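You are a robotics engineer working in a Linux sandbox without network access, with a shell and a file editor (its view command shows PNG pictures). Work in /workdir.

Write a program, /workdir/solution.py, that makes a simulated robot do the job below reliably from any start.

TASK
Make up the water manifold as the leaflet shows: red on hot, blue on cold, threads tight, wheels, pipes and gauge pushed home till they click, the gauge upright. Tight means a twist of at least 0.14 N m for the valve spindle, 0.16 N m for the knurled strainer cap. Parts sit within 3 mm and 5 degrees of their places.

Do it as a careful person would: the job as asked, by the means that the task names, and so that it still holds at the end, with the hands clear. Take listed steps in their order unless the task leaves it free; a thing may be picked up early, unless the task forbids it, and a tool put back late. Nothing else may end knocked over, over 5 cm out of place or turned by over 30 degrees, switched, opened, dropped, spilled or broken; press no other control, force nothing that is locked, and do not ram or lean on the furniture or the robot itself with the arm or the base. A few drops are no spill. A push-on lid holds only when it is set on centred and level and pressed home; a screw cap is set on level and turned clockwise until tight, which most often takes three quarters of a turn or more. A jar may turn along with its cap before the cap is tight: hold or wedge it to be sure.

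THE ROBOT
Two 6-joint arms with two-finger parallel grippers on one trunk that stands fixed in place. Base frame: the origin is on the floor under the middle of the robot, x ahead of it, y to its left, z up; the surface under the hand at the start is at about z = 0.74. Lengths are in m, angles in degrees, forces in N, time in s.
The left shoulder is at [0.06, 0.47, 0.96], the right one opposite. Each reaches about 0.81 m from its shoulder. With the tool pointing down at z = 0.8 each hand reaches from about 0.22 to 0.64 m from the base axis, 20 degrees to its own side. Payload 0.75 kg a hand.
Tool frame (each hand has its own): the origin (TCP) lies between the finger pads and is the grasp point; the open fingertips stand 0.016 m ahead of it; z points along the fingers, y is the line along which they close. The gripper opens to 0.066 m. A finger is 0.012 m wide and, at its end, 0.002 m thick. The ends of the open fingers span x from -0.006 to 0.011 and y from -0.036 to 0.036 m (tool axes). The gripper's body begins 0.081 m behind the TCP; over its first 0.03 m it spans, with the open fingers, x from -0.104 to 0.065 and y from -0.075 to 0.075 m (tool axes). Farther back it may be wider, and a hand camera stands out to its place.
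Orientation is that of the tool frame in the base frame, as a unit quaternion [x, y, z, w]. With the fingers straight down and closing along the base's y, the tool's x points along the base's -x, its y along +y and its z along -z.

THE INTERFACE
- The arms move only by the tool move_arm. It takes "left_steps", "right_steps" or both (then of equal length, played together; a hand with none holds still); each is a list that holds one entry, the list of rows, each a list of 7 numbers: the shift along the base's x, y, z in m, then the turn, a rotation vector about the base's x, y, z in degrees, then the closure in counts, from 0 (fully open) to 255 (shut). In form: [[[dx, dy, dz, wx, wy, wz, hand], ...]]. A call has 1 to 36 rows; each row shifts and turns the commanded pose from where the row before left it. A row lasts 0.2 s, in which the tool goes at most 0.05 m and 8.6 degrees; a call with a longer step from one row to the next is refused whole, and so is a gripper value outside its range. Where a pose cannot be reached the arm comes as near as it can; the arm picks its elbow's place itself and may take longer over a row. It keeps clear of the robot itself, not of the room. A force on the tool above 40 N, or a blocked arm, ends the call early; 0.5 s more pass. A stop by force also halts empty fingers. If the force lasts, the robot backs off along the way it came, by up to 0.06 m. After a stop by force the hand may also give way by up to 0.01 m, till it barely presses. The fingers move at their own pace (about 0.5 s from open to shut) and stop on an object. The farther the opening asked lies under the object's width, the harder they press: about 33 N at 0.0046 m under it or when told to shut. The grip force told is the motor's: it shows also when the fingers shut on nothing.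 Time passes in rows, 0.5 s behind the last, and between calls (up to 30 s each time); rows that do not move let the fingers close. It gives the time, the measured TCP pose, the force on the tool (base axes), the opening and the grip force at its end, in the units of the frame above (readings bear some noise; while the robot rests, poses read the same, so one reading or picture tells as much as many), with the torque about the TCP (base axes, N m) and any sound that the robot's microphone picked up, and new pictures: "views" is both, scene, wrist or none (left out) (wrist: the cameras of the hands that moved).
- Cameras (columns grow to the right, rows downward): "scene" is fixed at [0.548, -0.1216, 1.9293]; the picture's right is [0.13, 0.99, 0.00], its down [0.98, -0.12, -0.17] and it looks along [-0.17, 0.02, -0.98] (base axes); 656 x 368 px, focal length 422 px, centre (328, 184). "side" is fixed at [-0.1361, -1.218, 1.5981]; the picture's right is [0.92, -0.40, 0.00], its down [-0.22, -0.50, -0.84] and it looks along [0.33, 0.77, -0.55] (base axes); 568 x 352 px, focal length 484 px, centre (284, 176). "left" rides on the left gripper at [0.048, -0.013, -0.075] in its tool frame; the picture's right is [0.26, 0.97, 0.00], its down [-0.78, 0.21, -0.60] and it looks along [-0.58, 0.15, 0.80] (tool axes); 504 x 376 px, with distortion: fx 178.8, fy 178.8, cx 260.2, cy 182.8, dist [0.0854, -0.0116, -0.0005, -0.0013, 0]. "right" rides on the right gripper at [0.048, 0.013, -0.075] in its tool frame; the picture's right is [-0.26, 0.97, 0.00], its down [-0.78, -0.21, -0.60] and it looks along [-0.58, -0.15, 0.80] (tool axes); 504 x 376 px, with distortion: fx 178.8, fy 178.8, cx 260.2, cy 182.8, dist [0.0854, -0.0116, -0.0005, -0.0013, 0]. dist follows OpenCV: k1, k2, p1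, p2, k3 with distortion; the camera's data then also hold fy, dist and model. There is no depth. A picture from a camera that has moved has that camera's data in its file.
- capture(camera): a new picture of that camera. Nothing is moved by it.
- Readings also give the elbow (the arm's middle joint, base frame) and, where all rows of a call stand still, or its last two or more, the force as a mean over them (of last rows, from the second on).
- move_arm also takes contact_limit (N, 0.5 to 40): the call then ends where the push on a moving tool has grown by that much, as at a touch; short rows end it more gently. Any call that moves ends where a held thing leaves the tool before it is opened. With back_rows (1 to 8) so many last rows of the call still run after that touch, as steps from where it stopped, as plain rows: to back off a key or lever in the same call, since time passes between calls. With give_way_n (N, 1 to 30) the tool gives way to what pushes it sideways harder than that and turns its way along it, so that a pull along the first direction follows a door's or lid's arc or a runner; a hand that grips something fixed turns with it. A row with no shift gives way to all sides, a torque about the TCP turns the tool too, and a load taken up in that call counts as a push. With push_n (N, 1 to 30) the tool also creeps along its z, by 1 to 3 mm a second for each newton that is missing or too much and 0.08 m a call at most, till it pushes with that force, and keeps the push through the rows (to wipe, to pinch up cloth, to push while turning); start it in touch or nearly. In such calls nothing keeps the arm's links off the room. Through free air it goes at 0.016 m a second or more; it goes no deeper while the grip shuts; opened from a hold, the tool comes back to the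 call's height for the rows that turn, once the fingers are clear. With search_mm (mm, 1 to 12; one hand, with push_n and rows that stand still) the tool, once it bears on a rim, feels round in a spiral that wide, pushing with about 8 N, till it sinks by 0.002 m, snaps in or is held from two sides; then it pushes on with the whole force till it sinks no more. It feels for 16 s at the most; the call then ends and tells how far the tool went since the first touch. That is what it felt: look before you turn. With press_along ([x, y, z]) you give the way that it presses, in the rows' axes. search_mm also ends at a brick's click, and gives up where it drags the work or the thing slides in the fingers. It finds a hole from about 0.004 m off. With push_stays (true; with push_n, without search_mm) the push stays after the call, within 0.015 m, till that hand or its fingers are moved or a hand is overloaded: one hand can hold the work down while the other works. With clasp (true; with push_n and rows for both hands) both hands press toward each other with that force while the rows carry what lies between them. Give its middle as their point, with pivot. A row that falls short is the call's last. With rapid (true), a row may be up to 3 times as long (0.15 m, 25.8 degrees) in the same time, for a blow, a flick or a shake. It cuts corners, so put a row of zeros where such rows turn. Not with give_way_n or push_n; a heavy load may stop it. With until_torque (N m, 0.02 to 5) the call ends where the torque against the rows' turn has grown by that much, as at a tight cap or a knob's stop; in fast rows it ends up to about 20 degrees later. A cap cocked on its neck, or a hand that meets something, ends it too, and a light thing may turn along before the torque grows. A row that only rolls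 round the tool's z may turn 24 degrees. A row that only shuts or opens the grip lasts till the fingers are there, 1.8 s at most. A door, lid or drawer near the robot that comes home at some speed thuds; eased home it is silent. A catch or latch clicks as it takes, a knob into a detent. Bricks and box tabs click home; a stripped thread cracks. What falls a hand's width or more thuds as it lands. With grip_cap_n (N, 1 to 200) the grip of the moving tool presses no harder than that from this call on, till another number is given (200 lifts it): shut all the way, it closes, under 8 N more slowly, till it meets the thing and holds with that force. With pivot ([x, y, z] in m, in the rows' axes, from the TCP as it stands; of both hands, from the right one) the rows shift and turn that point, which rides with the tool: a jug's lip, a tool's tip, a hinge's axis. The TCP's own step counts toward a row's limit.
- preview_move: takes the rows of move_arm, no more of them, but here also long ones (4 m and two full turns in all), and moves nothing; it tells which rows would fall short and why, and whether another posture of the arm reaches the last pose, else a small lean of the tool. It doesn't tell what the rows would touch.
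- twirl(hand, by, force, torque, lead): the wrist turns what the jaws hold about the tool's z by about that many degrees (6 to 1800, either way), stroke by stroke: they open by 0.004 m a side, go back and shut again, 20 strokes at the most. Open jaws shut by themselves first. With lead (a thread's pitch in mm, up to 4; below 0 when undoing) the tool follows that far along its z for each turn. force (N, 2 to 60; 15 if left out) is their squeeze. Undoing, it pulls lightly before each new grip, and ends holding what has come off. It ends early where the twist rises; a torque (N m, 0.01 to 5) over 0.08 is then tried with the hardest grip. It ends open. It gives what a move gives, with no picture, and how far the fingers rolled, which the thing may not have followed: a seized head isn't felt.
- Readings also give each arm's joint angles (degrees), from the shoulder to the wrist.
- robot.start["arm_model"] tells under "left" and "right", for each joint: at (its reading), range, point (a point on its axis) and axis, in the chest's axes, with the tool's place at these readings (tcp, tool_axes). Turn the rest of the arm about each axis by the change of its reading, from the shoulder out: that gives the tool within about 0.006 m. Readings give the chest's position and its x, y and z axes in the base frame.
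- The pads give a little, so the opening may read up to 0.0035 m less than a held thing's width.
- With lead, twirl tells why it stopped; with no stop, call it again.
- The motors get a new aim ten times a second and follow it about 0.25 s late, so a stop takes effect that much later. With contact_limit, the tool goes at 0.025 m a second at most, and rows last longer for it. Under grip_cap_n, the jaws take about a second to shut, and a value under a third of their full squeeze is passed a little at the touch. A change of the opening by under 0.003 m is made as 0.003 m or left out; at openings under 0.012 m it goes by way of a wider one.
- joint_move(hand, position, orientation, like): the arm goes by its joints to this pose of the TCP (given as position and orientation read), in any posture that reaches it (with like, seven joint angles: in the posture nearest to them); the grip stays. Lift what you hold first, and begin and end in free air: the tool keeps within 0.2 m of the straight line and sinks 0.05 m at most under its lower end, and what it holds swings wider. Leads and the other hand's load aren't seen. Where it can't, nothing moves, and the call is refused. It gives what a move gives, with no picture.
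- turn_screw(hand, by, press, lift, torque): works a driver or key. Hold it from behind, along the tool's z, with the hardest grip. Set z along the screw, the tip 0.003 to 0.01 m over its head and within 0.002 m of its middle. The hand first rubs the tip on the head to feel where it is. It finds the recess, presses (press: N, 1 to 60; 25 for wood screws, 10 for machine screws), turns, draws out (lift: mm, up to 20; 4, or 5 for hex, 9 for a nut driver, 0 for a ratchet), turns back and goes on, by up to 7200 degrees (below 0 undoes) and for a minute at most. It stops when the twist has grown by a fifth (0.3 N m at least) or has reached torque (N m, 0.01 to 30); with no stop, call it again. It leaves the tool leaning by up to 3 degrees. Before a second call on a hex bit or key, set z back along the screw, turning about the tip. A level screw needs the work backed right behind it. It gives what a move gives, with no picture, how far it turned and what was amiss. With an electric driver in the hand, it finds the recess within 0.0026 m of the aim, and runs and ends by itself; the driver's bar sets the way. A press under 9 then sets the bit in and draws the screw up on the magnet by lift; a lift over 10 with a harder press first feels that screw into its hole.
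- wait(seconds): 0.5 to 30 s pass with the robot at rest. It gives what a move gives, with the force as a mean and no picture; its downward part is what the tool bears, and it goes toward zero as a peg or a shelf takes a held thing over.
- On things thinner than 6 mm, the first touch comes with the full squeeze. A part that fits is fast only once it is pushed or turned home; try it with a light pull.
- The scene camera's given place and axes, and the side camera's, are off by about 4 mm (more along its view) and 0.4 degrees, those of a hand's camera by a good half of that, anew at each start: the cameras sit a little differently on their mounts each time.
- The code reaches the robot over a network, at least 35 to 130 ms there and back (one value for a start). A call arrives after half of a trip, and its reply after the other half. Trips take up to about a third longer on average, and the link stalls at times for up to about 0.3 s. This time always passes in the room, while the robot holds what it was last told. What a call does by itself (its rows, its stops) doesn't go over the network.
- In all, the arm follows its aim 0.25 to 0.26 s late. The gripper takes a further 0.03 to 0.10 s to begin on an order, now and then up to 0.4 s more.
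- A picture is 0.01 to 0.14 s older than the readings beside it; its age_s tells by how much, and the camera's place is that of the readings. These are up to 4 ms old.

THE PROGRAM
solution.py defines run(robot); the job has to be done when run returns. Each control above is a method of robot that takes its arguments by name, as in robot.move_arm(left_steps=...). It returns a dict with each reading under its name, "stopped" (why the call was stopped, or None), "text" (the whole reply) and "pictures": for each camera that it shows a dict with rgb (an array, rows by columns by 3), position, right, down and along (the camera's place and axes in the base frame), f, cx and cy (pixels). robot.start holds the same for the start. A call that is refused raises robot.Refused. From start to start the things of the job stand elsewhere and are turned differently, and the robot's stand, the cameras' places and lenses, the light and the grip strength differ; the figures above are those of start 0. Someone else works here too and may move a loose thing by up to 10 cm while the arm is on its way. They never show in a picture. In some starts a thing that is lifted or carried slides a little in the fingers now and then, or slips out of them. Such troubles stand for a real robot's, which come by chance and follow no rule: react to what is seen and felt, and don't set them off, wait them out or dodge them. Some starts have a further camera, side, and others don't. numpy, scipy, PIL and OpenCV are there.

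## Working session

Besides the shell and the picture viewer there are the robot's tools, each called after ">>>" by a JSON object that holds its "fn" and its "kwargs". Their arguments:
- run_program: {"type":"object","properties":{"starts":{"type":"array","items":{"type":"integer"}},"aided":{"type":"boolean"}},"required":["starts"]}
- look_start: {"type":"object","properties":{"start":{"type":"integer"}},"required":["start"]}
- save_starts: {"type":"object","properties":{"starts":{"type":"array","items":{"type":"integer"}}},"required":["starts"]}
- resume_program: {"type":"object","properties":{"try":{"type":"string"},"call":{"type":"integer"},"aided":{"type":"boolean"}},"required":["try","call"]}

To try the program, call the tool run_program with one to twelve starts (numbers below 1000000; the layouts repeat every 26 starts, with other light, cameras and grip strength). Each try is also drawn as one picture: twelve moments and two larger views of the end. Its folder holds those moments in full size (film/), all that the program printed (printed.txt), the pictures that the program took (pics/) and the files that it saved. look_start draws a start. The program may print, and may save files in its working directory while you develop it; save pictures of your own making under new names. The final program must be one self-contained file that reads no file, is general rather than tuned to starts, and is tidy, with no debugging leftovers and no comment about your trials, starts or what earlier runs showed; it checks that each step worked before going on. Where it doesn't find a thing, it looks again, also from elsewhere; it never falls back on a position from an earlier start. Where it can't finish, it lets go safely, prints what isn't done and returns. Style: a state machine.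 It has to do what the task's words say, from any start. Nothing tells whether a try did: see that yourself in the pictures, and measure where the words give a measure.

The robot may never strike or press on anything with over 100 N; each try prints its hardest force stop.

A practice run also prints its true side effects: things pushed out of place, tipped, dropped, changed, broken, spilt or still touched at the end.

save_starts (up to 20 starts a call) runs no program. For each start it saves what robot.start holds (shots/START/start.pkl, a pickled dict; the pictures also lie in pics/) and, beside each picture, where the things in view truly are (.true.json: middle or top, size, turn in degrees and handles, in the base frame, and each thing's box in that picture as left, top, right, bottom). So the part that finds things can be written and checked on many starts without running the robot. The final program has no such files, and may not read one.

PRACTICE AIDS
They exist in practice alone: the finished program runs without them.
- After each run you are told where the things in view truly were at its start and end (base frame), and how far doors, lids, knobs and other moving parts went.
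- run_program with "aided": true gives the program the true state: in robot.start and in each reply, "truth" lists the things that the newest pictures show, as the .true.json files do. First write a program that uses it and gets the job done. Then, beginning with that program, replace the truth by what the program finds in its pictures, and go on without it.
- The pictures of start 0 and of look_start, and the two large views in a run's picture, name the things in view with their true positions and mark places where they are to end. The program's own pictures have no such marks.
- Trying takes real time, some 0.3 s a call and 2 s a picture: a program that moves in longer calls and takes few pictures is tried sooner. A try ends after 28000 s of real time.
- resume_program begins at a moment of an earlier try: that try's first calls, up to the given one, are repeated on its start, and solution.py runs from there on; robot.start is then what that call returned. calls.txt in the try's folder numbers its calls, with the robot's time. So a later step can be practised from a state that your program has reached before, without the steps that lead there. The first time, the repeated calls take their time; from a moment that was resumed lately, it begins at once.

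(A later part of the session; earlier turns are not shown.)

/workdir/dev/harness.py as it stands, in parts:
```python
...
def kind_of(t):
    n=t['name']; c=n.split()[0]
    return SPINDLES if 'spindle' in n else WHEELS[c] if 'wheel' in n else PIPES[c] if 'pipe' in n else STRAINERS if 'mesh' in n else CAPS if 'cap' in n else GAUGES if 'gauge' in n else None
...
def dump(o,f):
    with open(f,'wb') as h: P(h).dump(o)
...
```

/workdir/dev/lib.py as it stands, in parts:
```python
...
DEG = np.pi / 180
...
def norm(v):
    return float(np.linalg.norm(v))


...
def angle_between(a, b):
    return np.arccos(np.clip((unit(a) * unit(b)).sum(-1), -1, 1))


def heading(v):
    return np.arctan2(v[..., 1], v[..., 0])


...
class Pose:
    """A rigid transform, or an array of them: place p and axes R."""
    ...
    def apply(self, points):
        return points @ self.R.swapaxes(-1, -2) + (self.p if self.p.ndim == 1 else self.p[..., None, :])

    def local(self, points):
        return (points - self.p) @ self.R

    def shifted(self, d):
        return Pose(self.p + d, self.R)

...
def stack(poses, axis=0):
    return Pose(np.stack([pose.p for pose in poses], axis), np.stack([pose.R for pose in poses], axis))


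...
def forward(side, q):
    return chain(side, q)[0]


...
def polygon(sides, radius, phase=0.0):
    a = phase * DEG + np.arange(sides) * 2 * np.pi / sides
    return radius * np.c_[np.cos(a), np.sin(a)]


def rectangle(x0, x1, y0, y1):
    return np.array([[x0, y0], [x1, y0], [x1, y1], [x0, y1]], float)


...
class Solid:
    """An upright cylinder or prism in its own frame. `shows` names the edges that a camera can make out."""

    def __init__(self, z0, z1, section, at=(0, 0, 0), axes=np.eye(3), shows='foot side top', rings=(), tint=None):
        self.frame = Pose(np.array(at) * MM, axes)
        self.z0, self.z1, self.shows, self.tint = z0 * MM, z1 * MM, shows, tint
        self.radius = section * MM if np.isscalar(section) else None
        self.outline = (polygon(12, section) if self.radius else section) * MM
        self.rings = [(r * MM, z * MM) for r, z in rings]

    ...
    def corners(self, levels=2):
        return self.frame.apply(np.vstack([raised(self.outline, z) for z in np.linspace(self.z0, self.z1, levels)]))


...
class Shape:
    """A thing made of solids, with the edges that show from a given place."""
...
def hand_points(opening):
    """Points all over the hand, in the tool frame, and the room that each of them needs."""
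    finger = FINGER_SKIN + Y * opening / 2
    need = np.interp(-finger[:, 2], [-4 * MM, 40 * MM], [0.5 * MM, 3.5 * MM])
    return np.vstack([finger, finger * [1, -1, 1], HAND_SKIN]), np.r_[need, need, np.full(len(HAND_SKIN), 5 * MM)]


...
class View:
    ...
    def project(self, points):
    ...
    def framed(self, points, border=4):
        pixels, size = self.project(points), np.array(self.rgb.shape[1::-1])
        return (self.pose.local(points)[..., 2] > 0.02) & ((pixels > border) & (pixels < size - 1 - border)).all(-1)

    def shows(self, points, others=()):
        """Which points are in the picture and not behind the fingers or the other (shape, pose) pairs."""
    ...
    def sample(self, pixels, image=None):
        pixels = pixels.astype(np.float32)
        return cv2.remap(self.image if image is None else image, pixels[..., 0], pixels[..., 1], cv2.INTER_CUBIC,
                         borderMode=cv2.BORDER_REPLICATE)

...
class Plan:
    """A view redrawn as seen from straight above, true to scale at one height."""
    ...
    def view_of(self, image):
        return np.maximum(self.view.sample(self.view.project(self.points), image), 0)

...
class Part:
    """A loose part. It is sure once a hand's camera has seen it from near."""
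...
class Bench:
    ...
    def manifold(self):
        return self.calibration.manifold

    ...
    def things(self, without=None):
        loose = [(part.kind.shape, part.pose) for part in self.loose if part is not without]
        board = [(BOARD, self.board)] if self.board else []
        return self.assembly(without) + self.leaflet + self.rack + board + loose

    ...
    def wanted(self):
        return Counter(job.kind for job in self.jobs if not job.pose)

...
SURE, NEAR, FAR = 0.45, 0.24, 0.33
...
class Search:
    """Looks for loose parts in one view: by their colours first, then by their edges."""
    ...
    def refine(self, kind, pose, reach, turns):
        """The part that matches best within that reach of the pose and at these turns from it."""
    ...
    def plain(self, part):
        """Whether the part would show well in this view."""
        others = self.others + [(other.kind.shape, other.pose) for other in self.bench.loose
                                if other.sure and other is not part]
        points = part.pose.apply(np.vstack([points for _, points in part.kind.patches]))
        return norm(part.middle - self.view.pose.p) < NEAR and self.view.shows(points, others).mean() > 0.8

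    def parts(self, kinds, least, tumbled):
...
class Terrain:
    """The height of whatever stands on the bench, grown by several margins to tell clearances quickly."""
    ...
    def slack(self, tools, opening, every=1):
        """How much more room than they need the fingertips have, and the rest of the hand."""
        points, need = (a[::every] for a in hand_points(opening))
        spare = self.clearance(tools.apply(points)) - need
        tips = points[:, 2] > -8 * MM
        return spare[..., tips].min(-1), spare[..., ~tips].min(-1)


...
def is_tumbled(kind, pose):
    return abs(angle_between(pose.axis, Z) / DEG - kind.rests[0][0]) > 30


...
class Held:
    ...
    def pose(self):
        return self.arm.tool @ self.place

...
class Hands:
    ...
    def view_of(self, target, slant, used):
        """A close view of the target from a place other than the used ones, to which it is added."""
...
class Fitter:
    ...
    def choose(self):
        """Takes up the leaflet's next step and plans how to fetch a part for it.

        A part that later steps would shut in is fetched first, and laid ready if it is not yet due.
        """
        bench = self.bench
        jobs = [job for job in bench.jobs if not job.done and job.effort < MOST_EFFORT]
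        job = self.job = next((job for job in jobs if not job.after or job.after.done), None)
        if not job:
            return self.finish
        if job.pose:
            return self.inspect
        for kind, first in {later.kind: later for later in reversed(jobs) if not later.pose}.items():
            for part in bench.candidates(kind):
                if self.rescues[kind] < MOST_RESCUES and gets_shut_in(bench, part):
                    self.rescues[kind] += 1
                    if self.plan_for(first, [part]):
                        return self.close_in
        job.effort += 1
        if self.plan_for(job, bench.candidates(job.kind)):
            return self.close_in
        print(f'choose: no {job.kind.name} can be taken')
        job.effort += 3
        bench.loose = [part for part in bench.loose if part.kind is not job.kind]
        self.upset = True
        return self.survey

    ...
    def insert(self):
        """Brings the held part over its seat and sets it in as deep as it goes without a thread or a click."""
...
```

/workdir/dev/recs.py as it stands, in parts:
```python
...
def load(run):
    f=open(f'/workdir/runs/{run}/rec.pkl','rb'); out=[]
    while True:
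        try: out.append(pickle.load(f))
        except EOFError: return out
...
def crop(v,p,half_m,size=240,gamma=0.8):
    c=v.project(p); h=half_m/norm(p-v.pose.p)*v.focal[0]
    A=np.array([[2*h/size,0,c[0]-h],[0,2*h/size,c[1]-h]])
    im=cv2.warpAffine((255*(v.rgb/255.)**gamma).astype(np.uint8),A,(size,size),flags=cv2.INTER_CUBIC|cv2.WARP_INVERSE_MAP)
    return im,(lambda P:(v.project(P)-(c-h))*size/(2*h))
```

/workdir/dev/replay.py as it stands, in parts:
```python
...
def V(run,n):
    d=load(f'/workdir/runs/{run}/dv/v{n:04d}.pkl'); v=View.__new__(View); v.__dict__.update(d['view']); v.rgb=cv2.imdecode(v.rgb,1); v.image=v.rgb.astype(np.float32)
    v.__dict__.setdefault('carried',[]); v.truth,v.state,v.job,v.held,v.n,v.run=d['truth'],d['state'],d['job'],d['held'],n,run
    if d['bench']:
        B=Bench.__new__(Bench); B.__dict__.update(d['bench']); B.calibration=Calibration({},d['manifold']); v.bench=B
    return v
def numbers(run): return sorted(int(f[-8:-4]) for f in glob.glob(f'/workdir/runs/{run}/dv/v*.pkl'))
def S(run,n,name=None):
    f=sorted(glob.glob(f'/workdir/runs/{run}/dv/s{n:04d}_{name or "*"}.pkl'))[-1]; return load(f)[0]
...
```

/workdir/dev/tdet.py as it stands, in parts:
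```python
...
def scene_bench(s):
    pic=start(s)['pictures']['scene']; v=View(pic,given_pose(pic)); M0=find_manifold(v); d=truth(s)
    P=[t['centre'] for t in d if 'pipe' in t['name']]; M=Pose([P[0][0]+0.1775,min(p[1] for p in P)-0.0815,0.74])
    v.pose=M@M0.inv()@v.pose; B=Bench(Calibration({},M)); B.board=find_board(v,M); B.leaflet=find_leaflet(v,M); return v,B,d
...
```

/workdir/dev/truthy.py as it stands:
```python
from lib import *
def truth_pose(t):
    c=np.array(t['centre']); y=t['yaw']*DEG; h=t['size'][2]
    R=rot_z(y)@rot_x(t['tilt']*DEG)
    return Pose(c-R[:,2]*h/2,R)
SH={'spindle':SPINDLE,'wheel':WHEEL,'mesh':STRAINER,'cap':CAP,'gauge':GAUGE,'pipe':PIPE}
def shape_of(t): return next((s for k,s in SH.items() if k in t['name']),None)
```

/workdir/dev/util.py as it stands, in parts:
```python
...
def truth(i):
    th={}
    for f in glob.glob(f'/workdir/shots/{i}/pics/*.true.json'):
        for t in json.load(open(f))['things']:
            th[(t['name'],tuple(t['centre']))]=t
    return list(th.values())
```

```bash
cd /workdir/dev; cat > /tmp/a.py <<'EOF'
import sys; sys.path.insert(0,'/workdir/dev')
from replay import *
ims=[]
for run,n in (('030_start18',132),('030_start18',150),('030_start15',95),('030_start15',97)):
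    k=min(numbers(run),key=lambda k:abs(k-n)); v=V(run,k); ims.append(v.rgb[...,::-1])
cv2.imwrite('/workdir/v/a.png',np.vstack([np.hstack(ims[:2]),np.hstack(ims[2:])]))
for run,n,name in (('030_start18',147,'recover'),('030_start18',165,'recover'),('030_start15',111,'recover')):
    F=S(run,n,name); a=F.hands.arm; B=F.bench; t=a.tool
    print(run,n,'tool',t.p*1000,t.R,'q',a.q/DEG,'cmd-q',(a.command-a.q)/DEG,'trail',a.trail/DEG, 'F',a.reply[a.side+'_ft_force'])
    print('  lowest finger',t.apply(hand_points(a.opening)[0])[:,2].min(), 'slack',Terrain(B.things()).slack(t,a.opening))
    if F.hands.held: print('  held',F.hands.held.pose.p,F.hands.held.pose.axis,F.hands.held.pose.apply(PIPE.corners)[:,2].min())
    print('  aim tool',forward(a.side,a.command+a.offset).p*1000)
EOF
OMP_NUM_THREADS=1 python /tmp/a.py
```

```text
030_start18 147 tool [343.23  19.7  782.18] [[ 0.78 -0.53 -0.34]
 [-0.47 -0.85  0.24]
 [-0.42 -0.03 -0.91]] q [  51.2    56.99   54.28   27.09   72.99 -108.99] cmd-q [ 0.07  2.01 -0.2  -1.09 -0.46 -0.45] trail [[ 0.05  0.4   0.23 -0.8  -0.47 -0.34]
 [ 0.16  0.8   0.33 -0.25 -0.06 -0.15]] F [-12.8, -18.2, 22.7]
  lowest finger 0.7639451943329042 slack (np.float64(0.022818182026798074), np.float64(0.019000000208616256))
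  held [0.26 0.07 0.77] [ 0.87 -0.5  -0.  ] 0.758828347081814
  aim tool [342.46  14.32 762.  ]
030_start18 165 tool [344.54  18.52 781.06] [[ 0.78 -0.53 -0.34]
 [-0.47 -0.85  0.25]
 [-0.42 -0.03 -0.91]] q [  50.98   57.1    54.34   27.23   72.95 -109.4 ] cmd-q [ 0.55  2.2   0.15 -0.95  0.13  0.12] trail [[ 0.1   0.77  0.48 -0.8  -0.74 -0.26]
 [ 0.34  0.8   0.48 -0.45 -0.12 -0.04]] F [6.5, 1.9, 22.6]
  lowest finger 0.7628107977585407 slack (np.float64(0.022310816764831543), np.float64(0.019000000208616256))
  held [0.26 0.07 0.77] [ 0.87 -0.5   0.  ] 0.7584888394538236
  aim tool [336.36  12.39 757.85]
030_start15 111 tool [307.51  30.7  756.81] [[ 0.29  0.96  0.  ]
 [ 0.96 -0.29 -0.01]
 [-0.01  0.01 -1.  ]] q [-60.49  45.74  79.41   1.76  57.01  48.89] cmd-q [ 0.24  0.81 -1.22 -0.2   0.16 -0.16] trail [[-0.06  0.09 -0.36 -0.08  0.1  -0.07]
 [ 0.    0.7  -0.14 -0.04  0.24 -0.08]] F [-4.7, 11.0, 16.6]
  lowest finger 0.7405449149383323 slack (np.float64(4.490566253662108e-05), np.float64(0.012306818613951855))
  aim tool [311.05  27.59 754.97]
```

View /workdir/v/a.png

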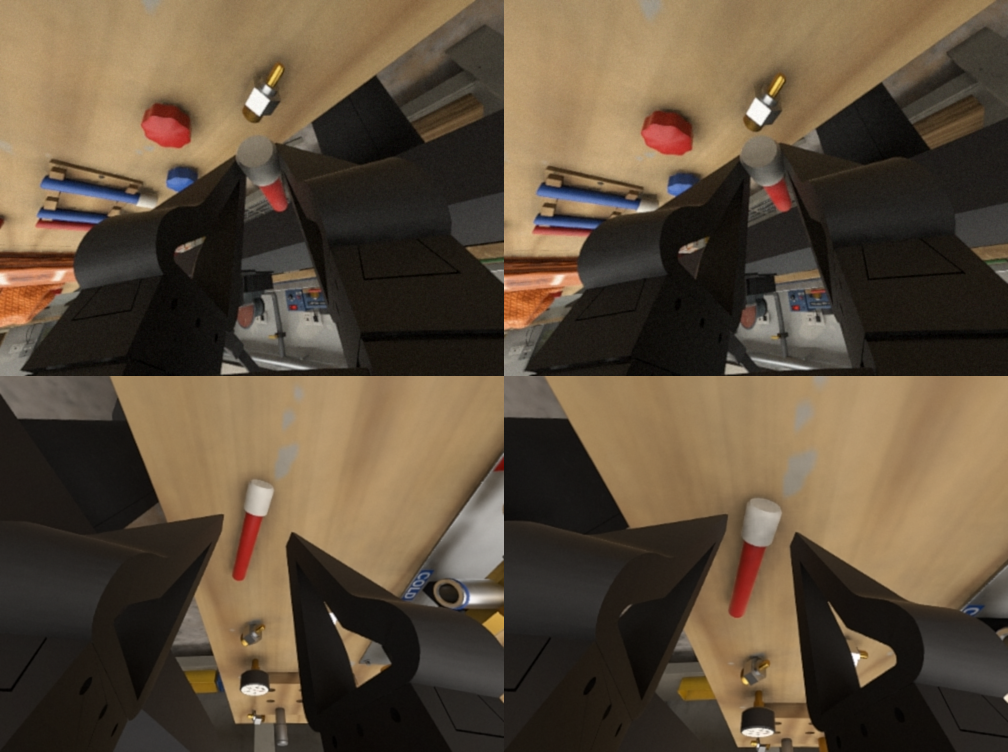

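```bash
cd /workdir; for s in 10 15 18 21; do echo == $s; grep '>> truth' runs/030_start$s/log.txt | awk '{t=$(NF-1); if ((/pipe|spindle/ && (t<87||t>93)) || (!/pipe|spindle/ && t>2)) print}'; done; cd dev; cat > /tmp/a.py <<'EOF'
import sys; sys.path.insert(0,'/workdir/dev')
from tdet import *
ims=[]
for s in (0,3,7,10,15,18,21,24):
    v,B,d=scene_bench(s); pl=Plan(v,TABLE_Z,(0.1,-0.9),(1.1,0.9),3*MM); im=np.clip(pl.view_of(v.image),0,255).astype(np.uint8)*pl.valid[...,None]
    im=im.copy(); cv2.rectangle(im,(int((BENCH_LOW[1]+.9)/.003),int((BENCH_LOW[0]-.1)/.003)),(int((BENCH_HIGH[1]+.9)/.003),int((BENCH_HIGH[0]-.1)/.003)),(0,255,0),1); ims.append(im[...,::-1])
cv2.imwrite('/workdir/v/a.png',np.vstack([np.hstack(ims[i:i+2]) for i in range(0,8,2)]))
EOF
OMP_NUM_THREADS=1 python /tmp/a.py
```

```text
== 10
>> truth mesh strainer [ 428. -447.  772.] 90 83.0
>> truth blue handwheel [454. 289. 758.] 52 -48.0
>> truth pressure gauge [ 440. -232.  763.] 180 -11.0
== 15
>> truth blue handwheel [420. 187. 751.] 180 153.0
== 18
>> truth mesh strainer [ 443. -186.  751.] 90 -7.0
== 21
```

View /workdir/v/a.png

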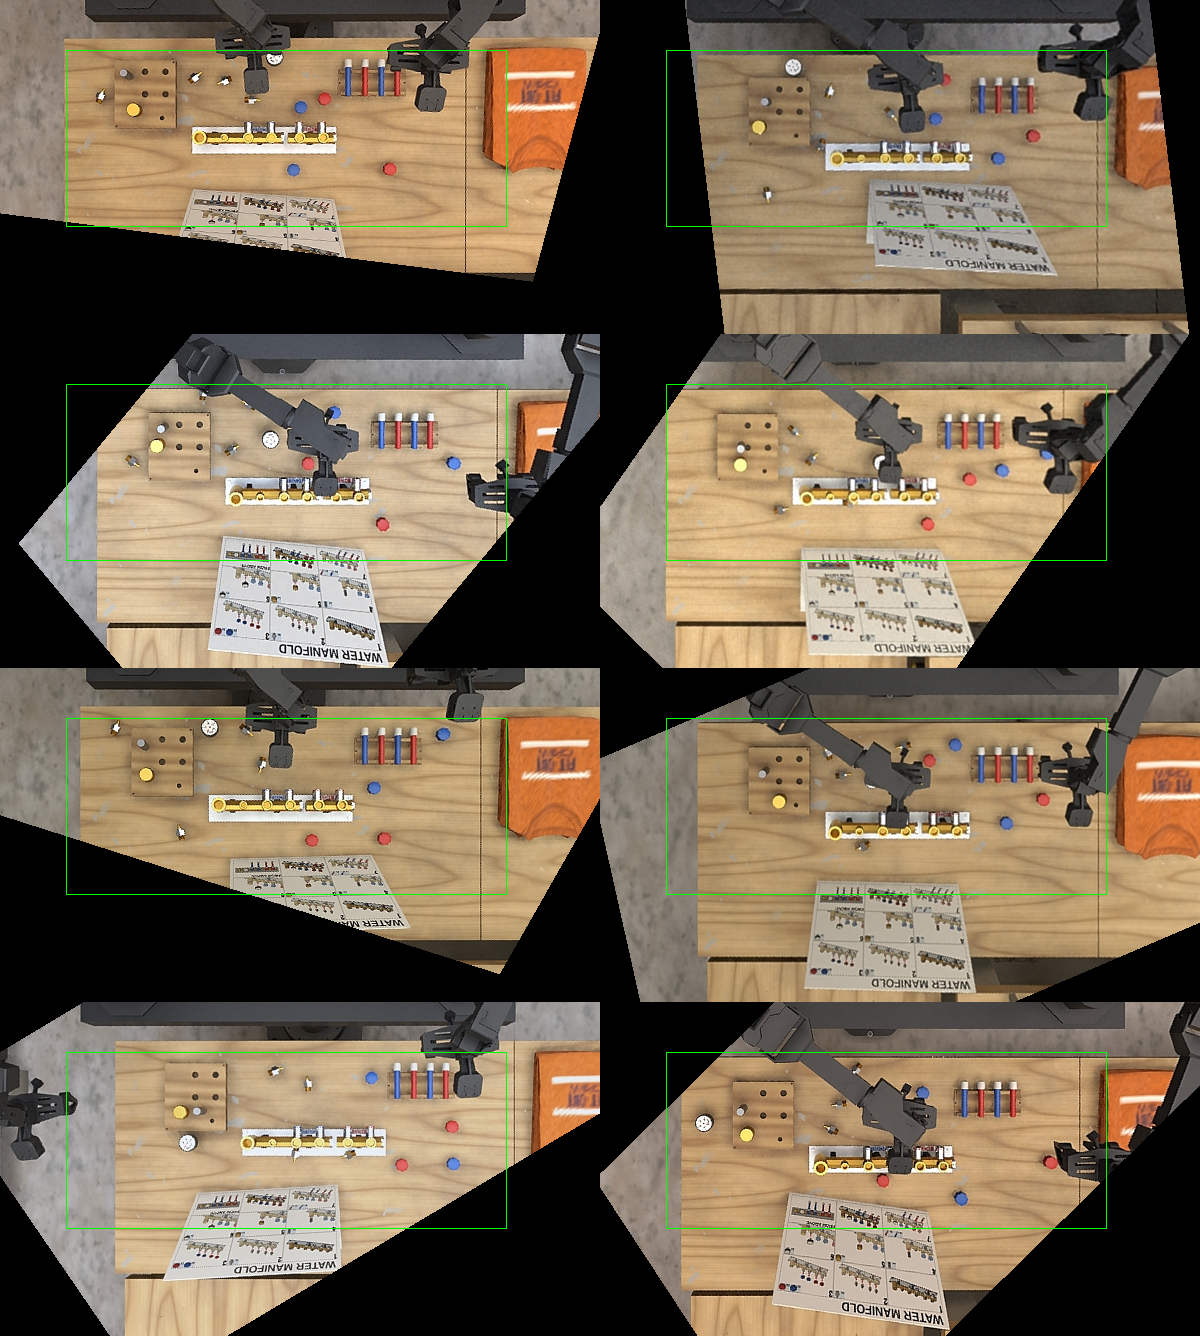

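```bash
cd /workdir/dev; cat > coll.py <<'EOF'
"""index of all recorded views"""
from replay import *
import os
def index():
    f='/workdir/dev/index.pkl'; I=pickle.load(open(f,'rb')) if os.path.exists(f) else {}
    for d in sorted(glob.glob('/workdir/runs/0[2-9]*/dv')):
        run=d.split('/')[-2]
        if run<'026' or run in I: continue
        rows=[]
        for n in numbers(run):
            v=V(run,n)
            if hasattr(v,'bench'): rows.append(dict(run=run,n=n,state=v.state,eye=v.pose.p,hand=v.tool is not None,held=v.held and v.held[0].name,truth=[t for t in v.truth if kind_of(t)],M=v.bench.manifold.p))
        I[run]=rows
    pickle.dump(I,open(f,'wb')); return [r for rows in I.values() for r in rows]
def shift(run,M):
    """calibrated frame minus true frame"""
    P=[t['centre'] for t in __import__('recs').truth(int(run.split('start')[1])%26) if 'pipe' in t['name']]
    return M-[P[0][0]+0.1775+.0055,min(p[1] for p in P)-0.0815,0.74]
if __name__=='__main__':
    R=index(); print(len(R),Counter(r['run'] for r in R if r['truth']))
EOF
OMP_NUM_THREADS=1 python coll.py; cat recs.py | head -40; cat > /tmp/a.py <<'EOF'
import sys; sys.path.insert(0,'/workdir/dev')
from coll import *
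R=index(); rng=np.random.default_rng(1); ims=[]
c=[(r,t) for r in R for t in r['truth'] if 'mesh' in t['name'] and r['hand'] and r['state'] in('scout','close_in','pick','data') and not r['held'] and norm(r['eye']-t['centre'])<.22 and t['centre'][2]<.8]
print(len(c)); seen=Counter()
for k in rng.permutation(len(c)):
    r,t=c[k]
    if seen[r['run']]>=(2 if t['tilt']<10 else 4): continue
    v=V(r['run'],r['n']); p=np.array(t['centre'])+shift(r['run'],r['M'])
    if not v.shows(p[None])[0]: continue
    seen[r['run']]+=1
    im,pr=crop(v,p,.045,240); cv2.putText(im,'%s %d %s'%(r['run'][1:3]+r['run'][9:],r['n'],r['state']),(2,12),0,.4,(255,255,0)); ims.append(im)
ims=ims[:24]; ims+=[ims[0]*0]*(-len(ims)%6)
cv2.imwrite('/workdir/v/a.png',np.vstack([np.hstack(ims[i:i+6]) for i in range(0,len(ims),6)]))
EOF
OMP_NUM_THREADS=1 python /tmp/a.py
```

```text
2502 Counter({'029_start16': 383, '029_start10': 293, '029_start0': 240, '026_start3': 238, '029_start15': 216, '029_start25': 200, '029_start24': 182, '026_start1': 164, '030_start21': 134, '030_start10': 101, '030_start18': 93, '029_start18': 89, '029_start21': 88, '030_start15': 81})
from dv import *
def load(run):
    f=open(f'/workdir/runs/{run}/rec.pkl','rb'); out=[]
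    while True:
        try: out.append(pickle.load(f))
        except EOFError: return out
class FakeRobot:
    def __init__(s,start): s.start=start
def views_of(run):
    """calibrated wrist views with truth, scene views, calibration"""
    R=load(run); x,p,Rm=pickle.load(open(f'/workdir/runs/{run}/cal.pkl','rb'))
    arms={s:Arm(FakeRobot(R[0][2]),s) for s in SIDES}
    cal=Calibration(arms,Pose(p,Rm)); cal.x=x; cal.manifold=nudged(cal.first,x[:6])
    for s,a in arms.items(): a.offset=x[cal.span(s)][:6].copy()
    out=[];scenes=[]
    for i,(n,k,r) in enumerate(R):
        if not isinstance(r,dict): continue
        if 'left_position' in r:
            for a in arms.values(): a.read(r)
        for c,pic in r.get('pictures',{}).items():
            if c in SIDES: v=cal.view(arms[c],pic); out.append(v)
            elif c=='scene': v=View(pic,given_pose(pic)); scenes.append(v)
            else: continue
            v.truth=r.get('truth',[]); v.call=i; v.run=run
    return out,scenes,cal
RUNS=['011_start0','012_start4','012_start6','012_start10','012_start21']
def crop(v,p,half_m,size=240,gamma=0.8):
    c=v.project(p); h=half_m/norm(p-v.pose.p)*v.focal[0]
    A=np.array([[2*h/size,0,c[0]-h],[0,2*h/size,c[1]-h]])
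    im=cv2.warpAffine((255*(v.rgb/255.)**gamma).astype(np.uint8),A,(size,size),flags=cv2.INTER_CUBIC|cv2.WARP_INVERSE_MAP)
    return im,(lambda P:(v.project(P)-(c-h))*size/(2*h))
207
```

View /workdir/v/a.png

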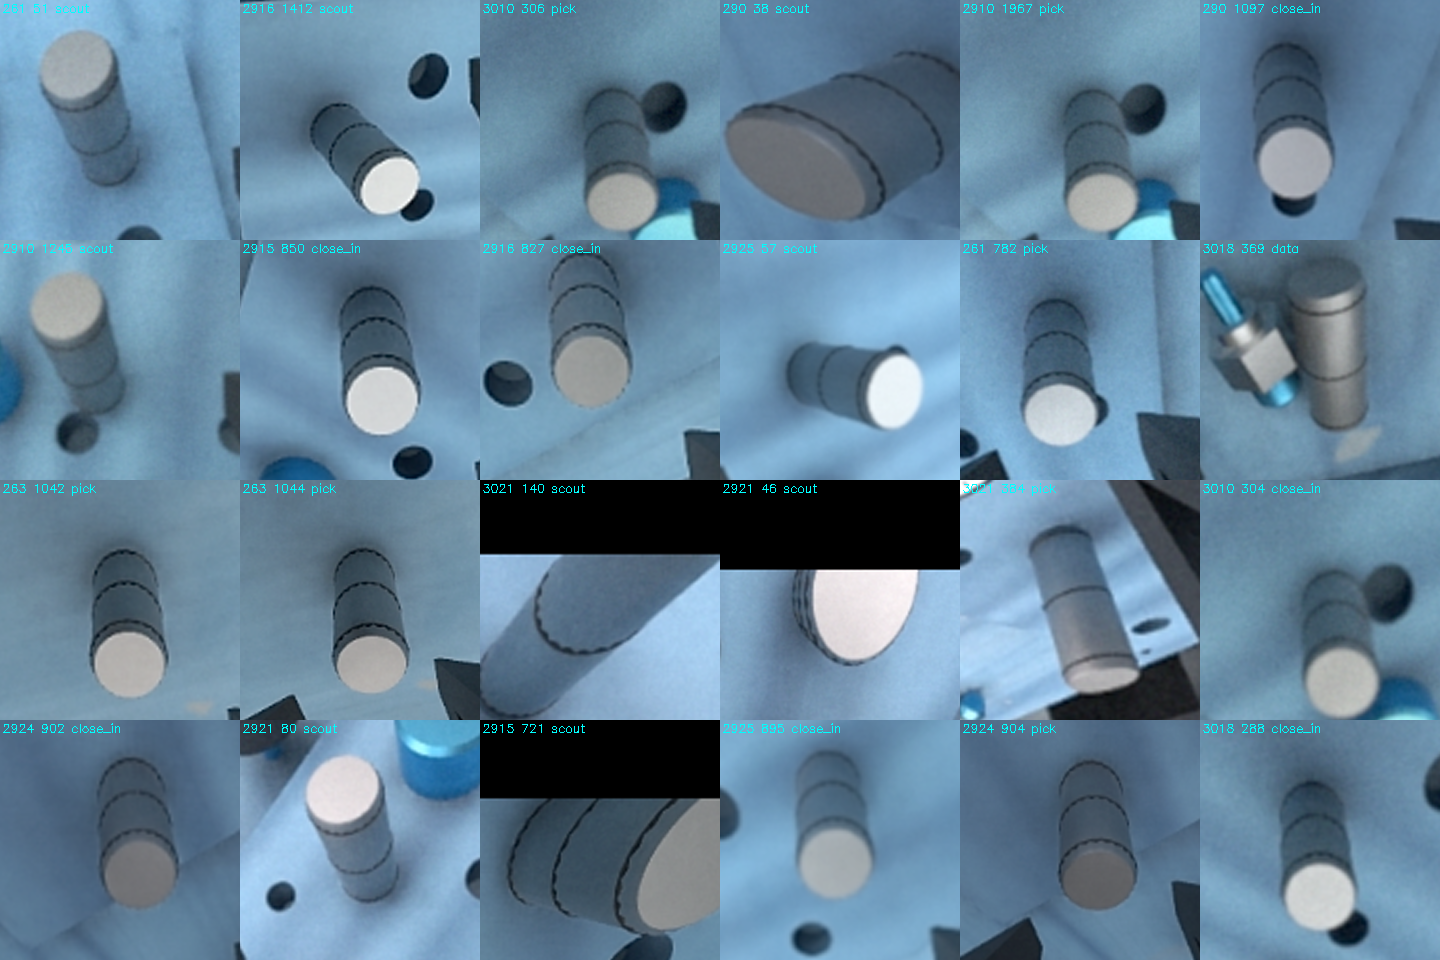

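```bash
cd /workdir/dev; cat > /tmp/a.py <<'EOF'
import sys; sys.path.insert(0,'/workdir/dev')
from coll import *
R=index(); ims=[]
def find(run,n,name):
    r=next(r for r in R if r['run']==run and r['n']==n); t=next(t for t in r['truth'] if name in t['name']); return V(run,n),np.array(t['centre'])+shift(run,r['M']),t
P=[]
for run,n in (('029_start15',850),('026_start3',1042),('029_start0',1097),('029_start24',904),('029_start21',80),('026_start1',782)):
    v,p,t=find(run,n,'mesh'); part=Search(v,v.bench).refine(STRAINERS,Pose(p-Z*.0275),6*MM,[0]); pose=part.pose
    e=pose.local(v.pose.p); a=heading(e)+np.radians(np.arange(-40,41,5)); zs=np.arange(-3,58,.5)
    pts=np.stack([11.5*np.cos(a)[None]+0*zs[:,None],11.5*np.sin(a)[None]+0*zs[:,None],zs[:,None]+0*a],-1)*MM
    prof=v.sample(v.project(pts@pose.R.T+pose.p)).mean((1,2)); 
    mins=[zs[i] for i in range(2,len(zs)-2) if prof[i]==prof[max(0,i-6):i+7].min() and prof[i]<.9*np.median(prof[max(0,i-12):i+13])]
    print(run,n,'%.2f'%part.score,mins,(part.middle-p)*1000)
for r in R:
    if r['state']=='data' and r['hand']:
        for t in r['truth']:
            k=kind_of(t); p=np.array(t['centre'])+shift(r['run'],r['M'])
            if (abs(t['tilt']-k.rests[0][0])>10 or p[2]>.76 and k.shape is PIPE) and norm(p-r['eye'])<.23:
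                v=V(r['run'],r['n'])
                if v.shows(p[None])[0]:
                    im,pr=crop(v,p,.045 if k.shape is not PIPE else .08,280); cv2.putText(im,'%s %d %s'%(r['run'][1:3]+r['run'][9:],r['n'],t['tilt']),(2,12),0,.4,(255,255,0)); ims.append(im[...,::-1])
print(len(ims)); ims=ims[:20]; ims+=[ims[0]*0]*(-len(ims)%5)
cv2.imwrite('/workdir/v/a.png',np.vstack([np.hstack(ims[i:i+5]) for i in range(0,len(ims),5)]))
EOF
OMP_NUM_THREADS=1 python /tmp/a.py
```

```text
029_start15 850 0.53 [np.float64(2.5), np.float64(27.0), np.float64(51.0)] [-3.05  4.41 -0.02]
026_start3 1042 0.50 [np.float64(2.5), np.float64(27.0), np.float64(51.0)] [6.83 0.21 0.14]
029_start0 1097 0.41 [np.float64(0.0), np.float64(24.5), np.float64(49.0)] [ 9.07  2.54 -0.11]
029_start24 904 0.50 [np.float64(2.0), np.float64(26.5), np.float64(51.0)] [ 5.48 -0.16 -0.01]
029_start21 80 0.51 [np.float64(3.0), np.float64(27.0), np.float64(51.0)] [ 0.47  0.7  -0.18]
026_start1 782 0.30 [np.float64(10.0), np.float64(32.5), np.float64(55.5)] [ 7.54 -1.68 -0.26]
15
```

View /workdir/v/a.png

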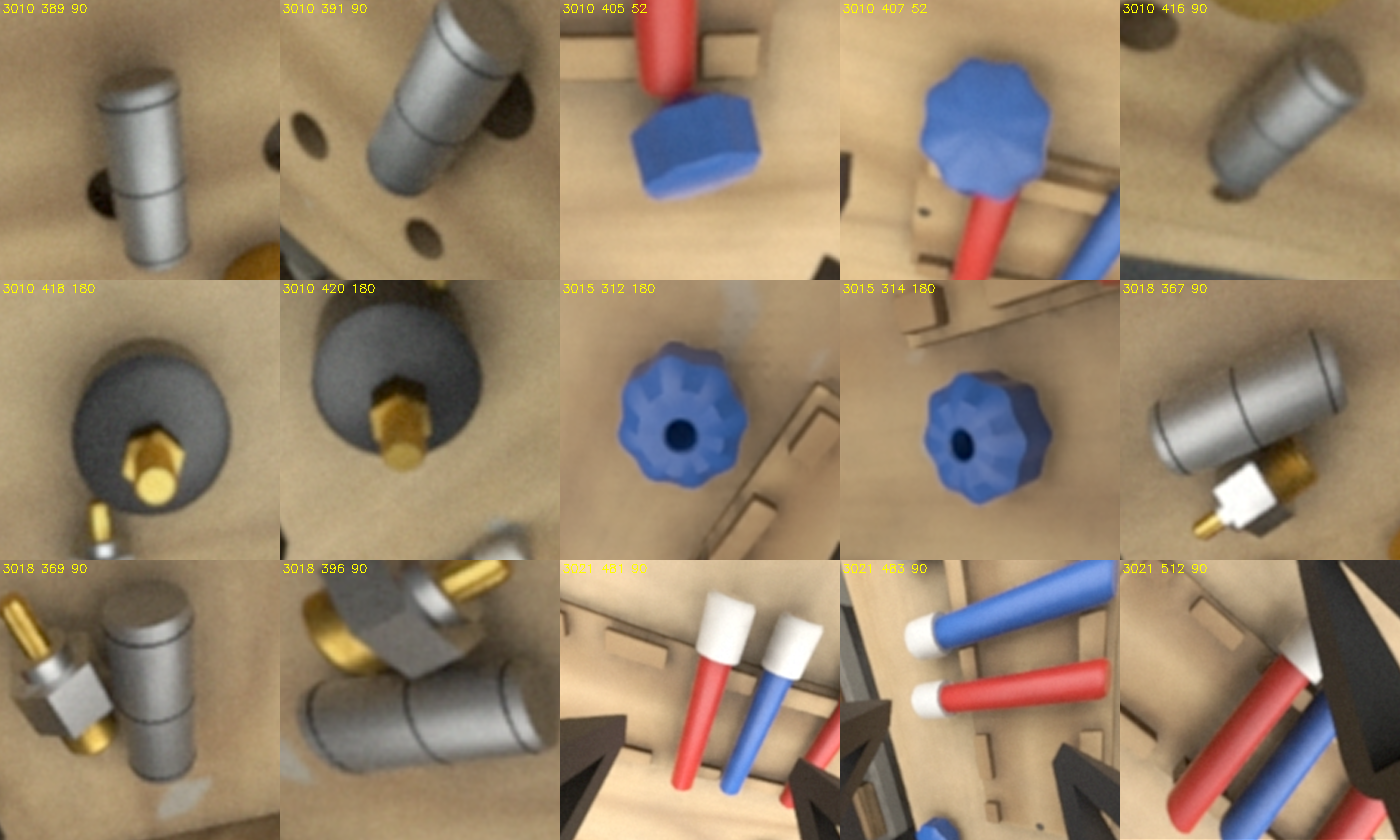

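```bash
cd /workdir/dev; sed -i 's/+0.1775+.0055/+0.1775+.0035/' coll.py; cat > /tmp/a.py <<'EOF'
import sys; sys.path.insert(0,'/workdir/dev')
from coll import *
import lib
R=index(); ims=[]
def G(hz0,hr,sr,ph):
    return Shape([Solid(26.4, 45, 24.85, rings=[(22.35, 45.1)]),Solid(hz0,26.4,polygon(6,hr,ph)),Solid(0,hz0,sr,shows='foot side')],1.0)
c=[(r,t) for r in R for t in r['truth'] if 'gauge' in t['name'] and r['hand'] and not r['held'] and t['tilt']>20 and norm(r['eye']-t['centre'])<.2]
print(len(c))
vs=[]
for r,t in c[::max(1,len(c)//12)]+c[-2:]:
    v=V(r['run'],r['n']); p=np.array(t['centre'])+shift(r['run'],r['M'])
    if not v.shows(p[None])[0]: continue
    im,pr=crop(v,p,.045,280); cv2.putText(im,'%s %d %s'%(r['run'][1:3]+r['run'][9:],r['n'],t['tilt']),(2,12),0,.4,(255,255,0)); ims.append(im[...,::-1]); print(r['run'],r['n'],t['tilt'],t['yaw'],t['centre'])
ims=ims[:15]; ims+=[ims[0]*0]*(-len(ims)%5)
cv2.imwrite('/workdir/v/a.png',np.vstack([np.hstack(ims[i:i+5]) for i in range(0,len(ims),5)]))
EOF
OMP_NUM_THREADS=1 python /tmp/a.py
```

```text
20
029_start0 1245 53 62.0 [0.419, -0.204, 0.758]
029_start0 1252 53 62.0 [0.419, -0.204, 0.758]
029_start0 1270 53 62.0 [0.419, -0.204, 0.758]
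029_start0 1273 53 62.0 [0.419, -0.204, 0.758]
029_start0 1279 53 62.0 [0.419, -0.204, 0.758]
029_start0 1284 53 62.0 [0.419, -0.204, 0.758]
029_start0 1295 53 62.0 [0.419, -0.204, 0.758]
029_start0 1299 53 62.0 [0.419, -0.204, 0.758]
029_start0 1306 53 62.0 [0.419, -0.204, 0.758]
029_start0 1308 53 62.0 [0.419, -0.204, 0.758]
029_start0 1311 53 62.0 [0.419, -0.204, 0.758]
029_start0 1314 53 62.0 [0.419, -0.204, 0.758]
029_start0 1316 53 62.0 [0.419, -0.204, 0.758]
029_start0 1336 54 -106.0 [0.347, -0.009, 0.757]
029_start0 1338 54 -106.0 [0.347, -0.009, 0.757]
030_start10 361 180 -11.0 [0.44, -0.232, 0.763]
030_start10 418 180 -11.0 [0.44, -0.232, 0.763]
030_start10 420 180 -11.0 [0.44, -0.232, 0.763]
030_start10 418 180 -11.0 [0.44, -0.232, 0.763]
030_start10 420 180 -11.0 [0.44, -0.232, 0.763]
```

View /workdir/v/a.png

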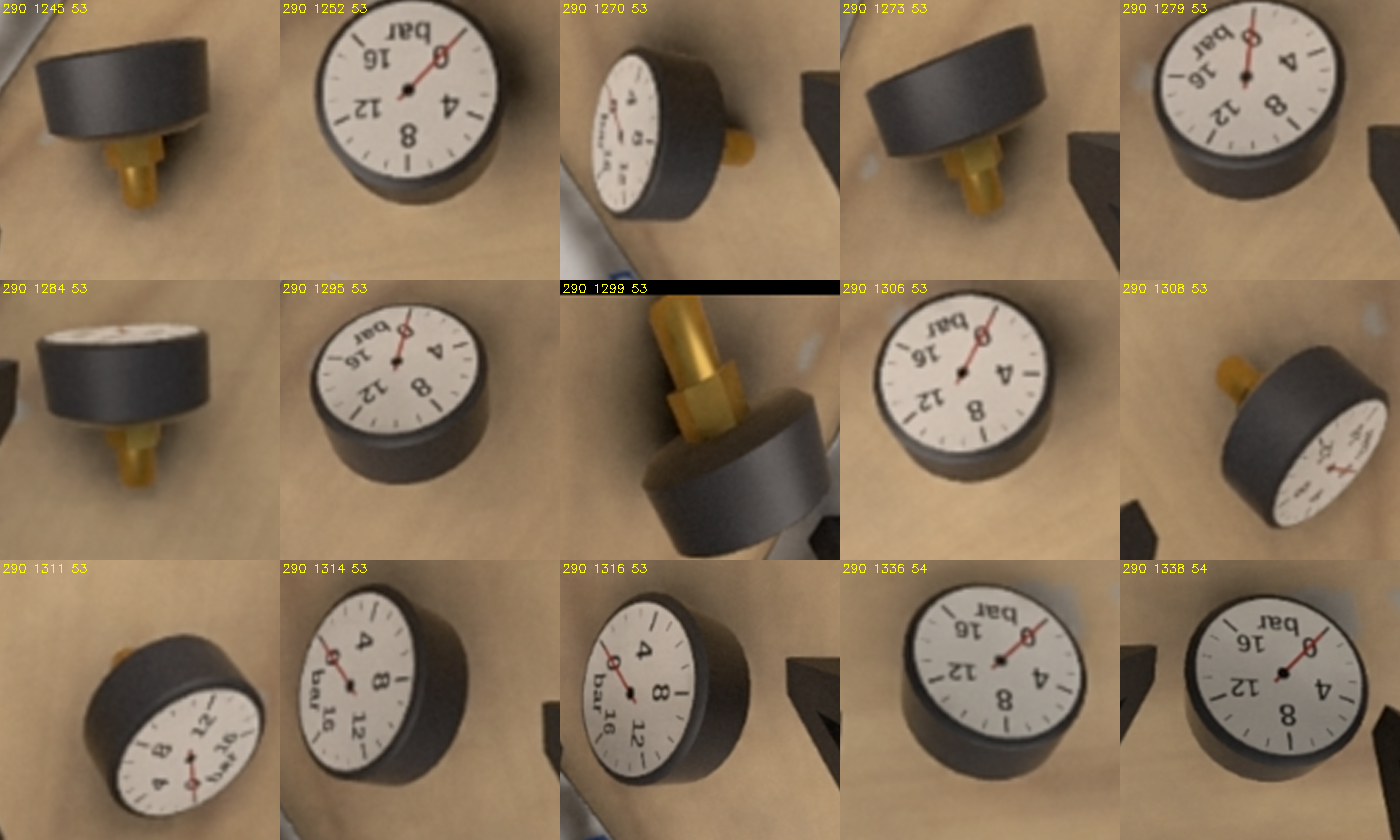

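```bash
cd /workdir; cp -r src /tmp/src_v3; cp dev/lib.py /tmp/lib_v3.py; cat > dev/tdet2.py <<'EOF'
"""detector on recorded views: tdet2.py hand|over [step] [upset]"""
from coll import *
import sys
mode=sys.argv[1]; step=int(sys.argv[2]); upset=len(sys.argv)>3 and sys.argv[3]=='1'
only=sys.argv[4].split(',') if len(sys.argv)>4 else None
R=[r for r in index() if r['truth'] and not r['held'] and r['hand']==(mode=='hand') and r['state'] in('scout','close_in','data','survey','shove')]
R=[r for k,r in enumerate(R) if k%step==0 or r['state']=='data' and upset and k%2==0]
res=[]; t0=time.time(); corners={}
def corner(run):
    if run not in corners:
        r=next(r for r in index() if r['run']==run and not r['hand']); v=V(run,r['n']); corners[run]=find_table(v,v.bench.manifold)
    return corners[run]
for r in R:
    v=V(r['run'],r['n']); B=v.bench; B.loose=[]; d=shift(r['run'],r['M'])
    if hasattr(lib,'find_table'): B.table=corner(r['run'])
    kinds=[k for k in KINDS if k in B.wanted() and (not only or k.name.split()[-1] in only)]
    s=Search(v,B); found=s.parts(kinds,.15 if mode=='over' else .25,kinds if upset else [])
    left=[t for t in r['truth'] if kind_of(t) in kinds]; fitted=[B.manifold@j.pose for j in B.jobs if j.pose]
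    for p in found:
        m=[t for t in left if kind_of(t) is p.kind and norm((p.middle-t['centre']-d)[:2])<(.015 if mode=='hand' else .025)]
        if m:
            t=m[0]; left.remove(t); a=angle_between(p.pose.axis,truth_pose(t).axis)/DEG
            tilt=angle_between(p.pose.axis,Z)/DEG
            bad=abs(tilt-t['tilt'])>15 or (abs(t['tilt']-90)<5 and t['tilt']==p.kind.rests[0][0] and a>20)
            res.append(('wrong' if bad else 'hit',p.kind.name.split()[-1],abs(t['tilt']-p.kind.rests[0][0])>15,p.score,p.sure,r['run'],r['n'],p.middle-t['centre']-d,norm(p.middle-v.pose.p)))
        else: res.append(('false',p.kind.name.split()[-1],is_tumbled(p.kind,p.pose),p.score,p.sure,r['run'],r['n'],p.middle,norm(p.middle-v.pose.p)))
    for t in left:
        k=kind_of(t); c=np.array(t['centre'])+d; pose=truth_pose(t).shifted(d)
        if any(norm(c-f.apply(k.shape.middle))<.012 for f in fitted): continue
        if (s.plain(Part(k,pose,1,True)) if mode=='hand' else v.framed(c[None])[0]): res.append(('miss',k.name.split()[-1],abs(t['tilt']-k.rests[0][0])>15,0,False,r['run'],r['n'],c,norm(c-v.pose.p)))
pickle.dump(res,open(f'/tmp/det_{mode}_{int(upset)}.pkl','wb'))
print(len(R),'views %.2f s each'%((time.time()-t0)/len(R)))
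for name in 'spindle wheel strainer cap gauge pipe'.split():
    for tum in (False,True):
        g=lambda w,near=False:[x for x in res if x[:3]==(w,name,tum) and (not near or mode=='over' or x[8]<NEAR)]
        h=[x[3] for x in g('hit',True)]; f=sorted((x[3] for x in g('false')),reverse=True)
        if h or f or g('miss') or g('wrong'): print('%-8s%s hit %3d (sure %3d) q5/25/50 %s | miss %d wrong %d (sure %d) | false %d sure %d top %s'%(name,'T' if tum else ' ',len(h),sum(x[4] for x in g('hit')),np.round(np.percentile(h or [0],[5,25,50]),2).tolist(),len(g('miss')),len(g('wrong')),sum(x[4] for x in g('wrong')),len(f),sum(x[4] for x in g('false')),np.round(f[:4],2).tolist()))
EOF
cd dev; export OMP_NUM_THREADS=1; (python tdet2.py hand 4 > /tmp/b1.txt 2>&1 &) ; python tdet2.py over 3; sleep 60; cat /tmp/b1.txt
```

```text
22 views 3.24 s each
spindle   hit  35 (sure   0) q5/25/50 [0.46, 0.55, 0.59] | miss 7 wrong 3 (sure 0) | false 4 sure 0 top [0.39, 0.37, 0.31, 0.27]
wheel     hit  64 (sure   0) q5/25/50 [0.66, 0.69, 0.75] | miss 0 wrong 0 (sure 0) | false 4 sure 0 top [0.49, 0.47, 0.39, 0.35]
strainer  hit  12 (sure   0) q5/25/50 [0.58, 0.59, 0.72] | miss 8 wrong 0 (sure 0) | false 22 sure 0 top [0.76, 0.65, 0.64, 0.63]
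cap       hit  20 (sure   0) q5/25/50 [0.65, 0.69, 0.71] | miss 0 wrong 0 (sure 0) | false 3 sure 0 top [0.45, 0.44, 0.19]
gauge     hit  21 (sure   0) q5/25/50 [0.61, 0.62, 0.64] | miss 0 wrong 0 (sure 0) | false 54 sure 0 top [0.58, 0.55, 0.53, 0.53]
gauge   T hit   0 (sure   0) q5/25/50 [0.0, 0.0, 0.0] | miss 0 wrong 1 (sure 0) | false 0 sure 0 top []
pipe      hit  87 (sure   0) q5/25/50 [0.62, 0.63, 0.65] | miss 0 wrong 1 (sure 0) | false 18 sure 0 top [0.38, 0.36, 0.33, 0.32]
```

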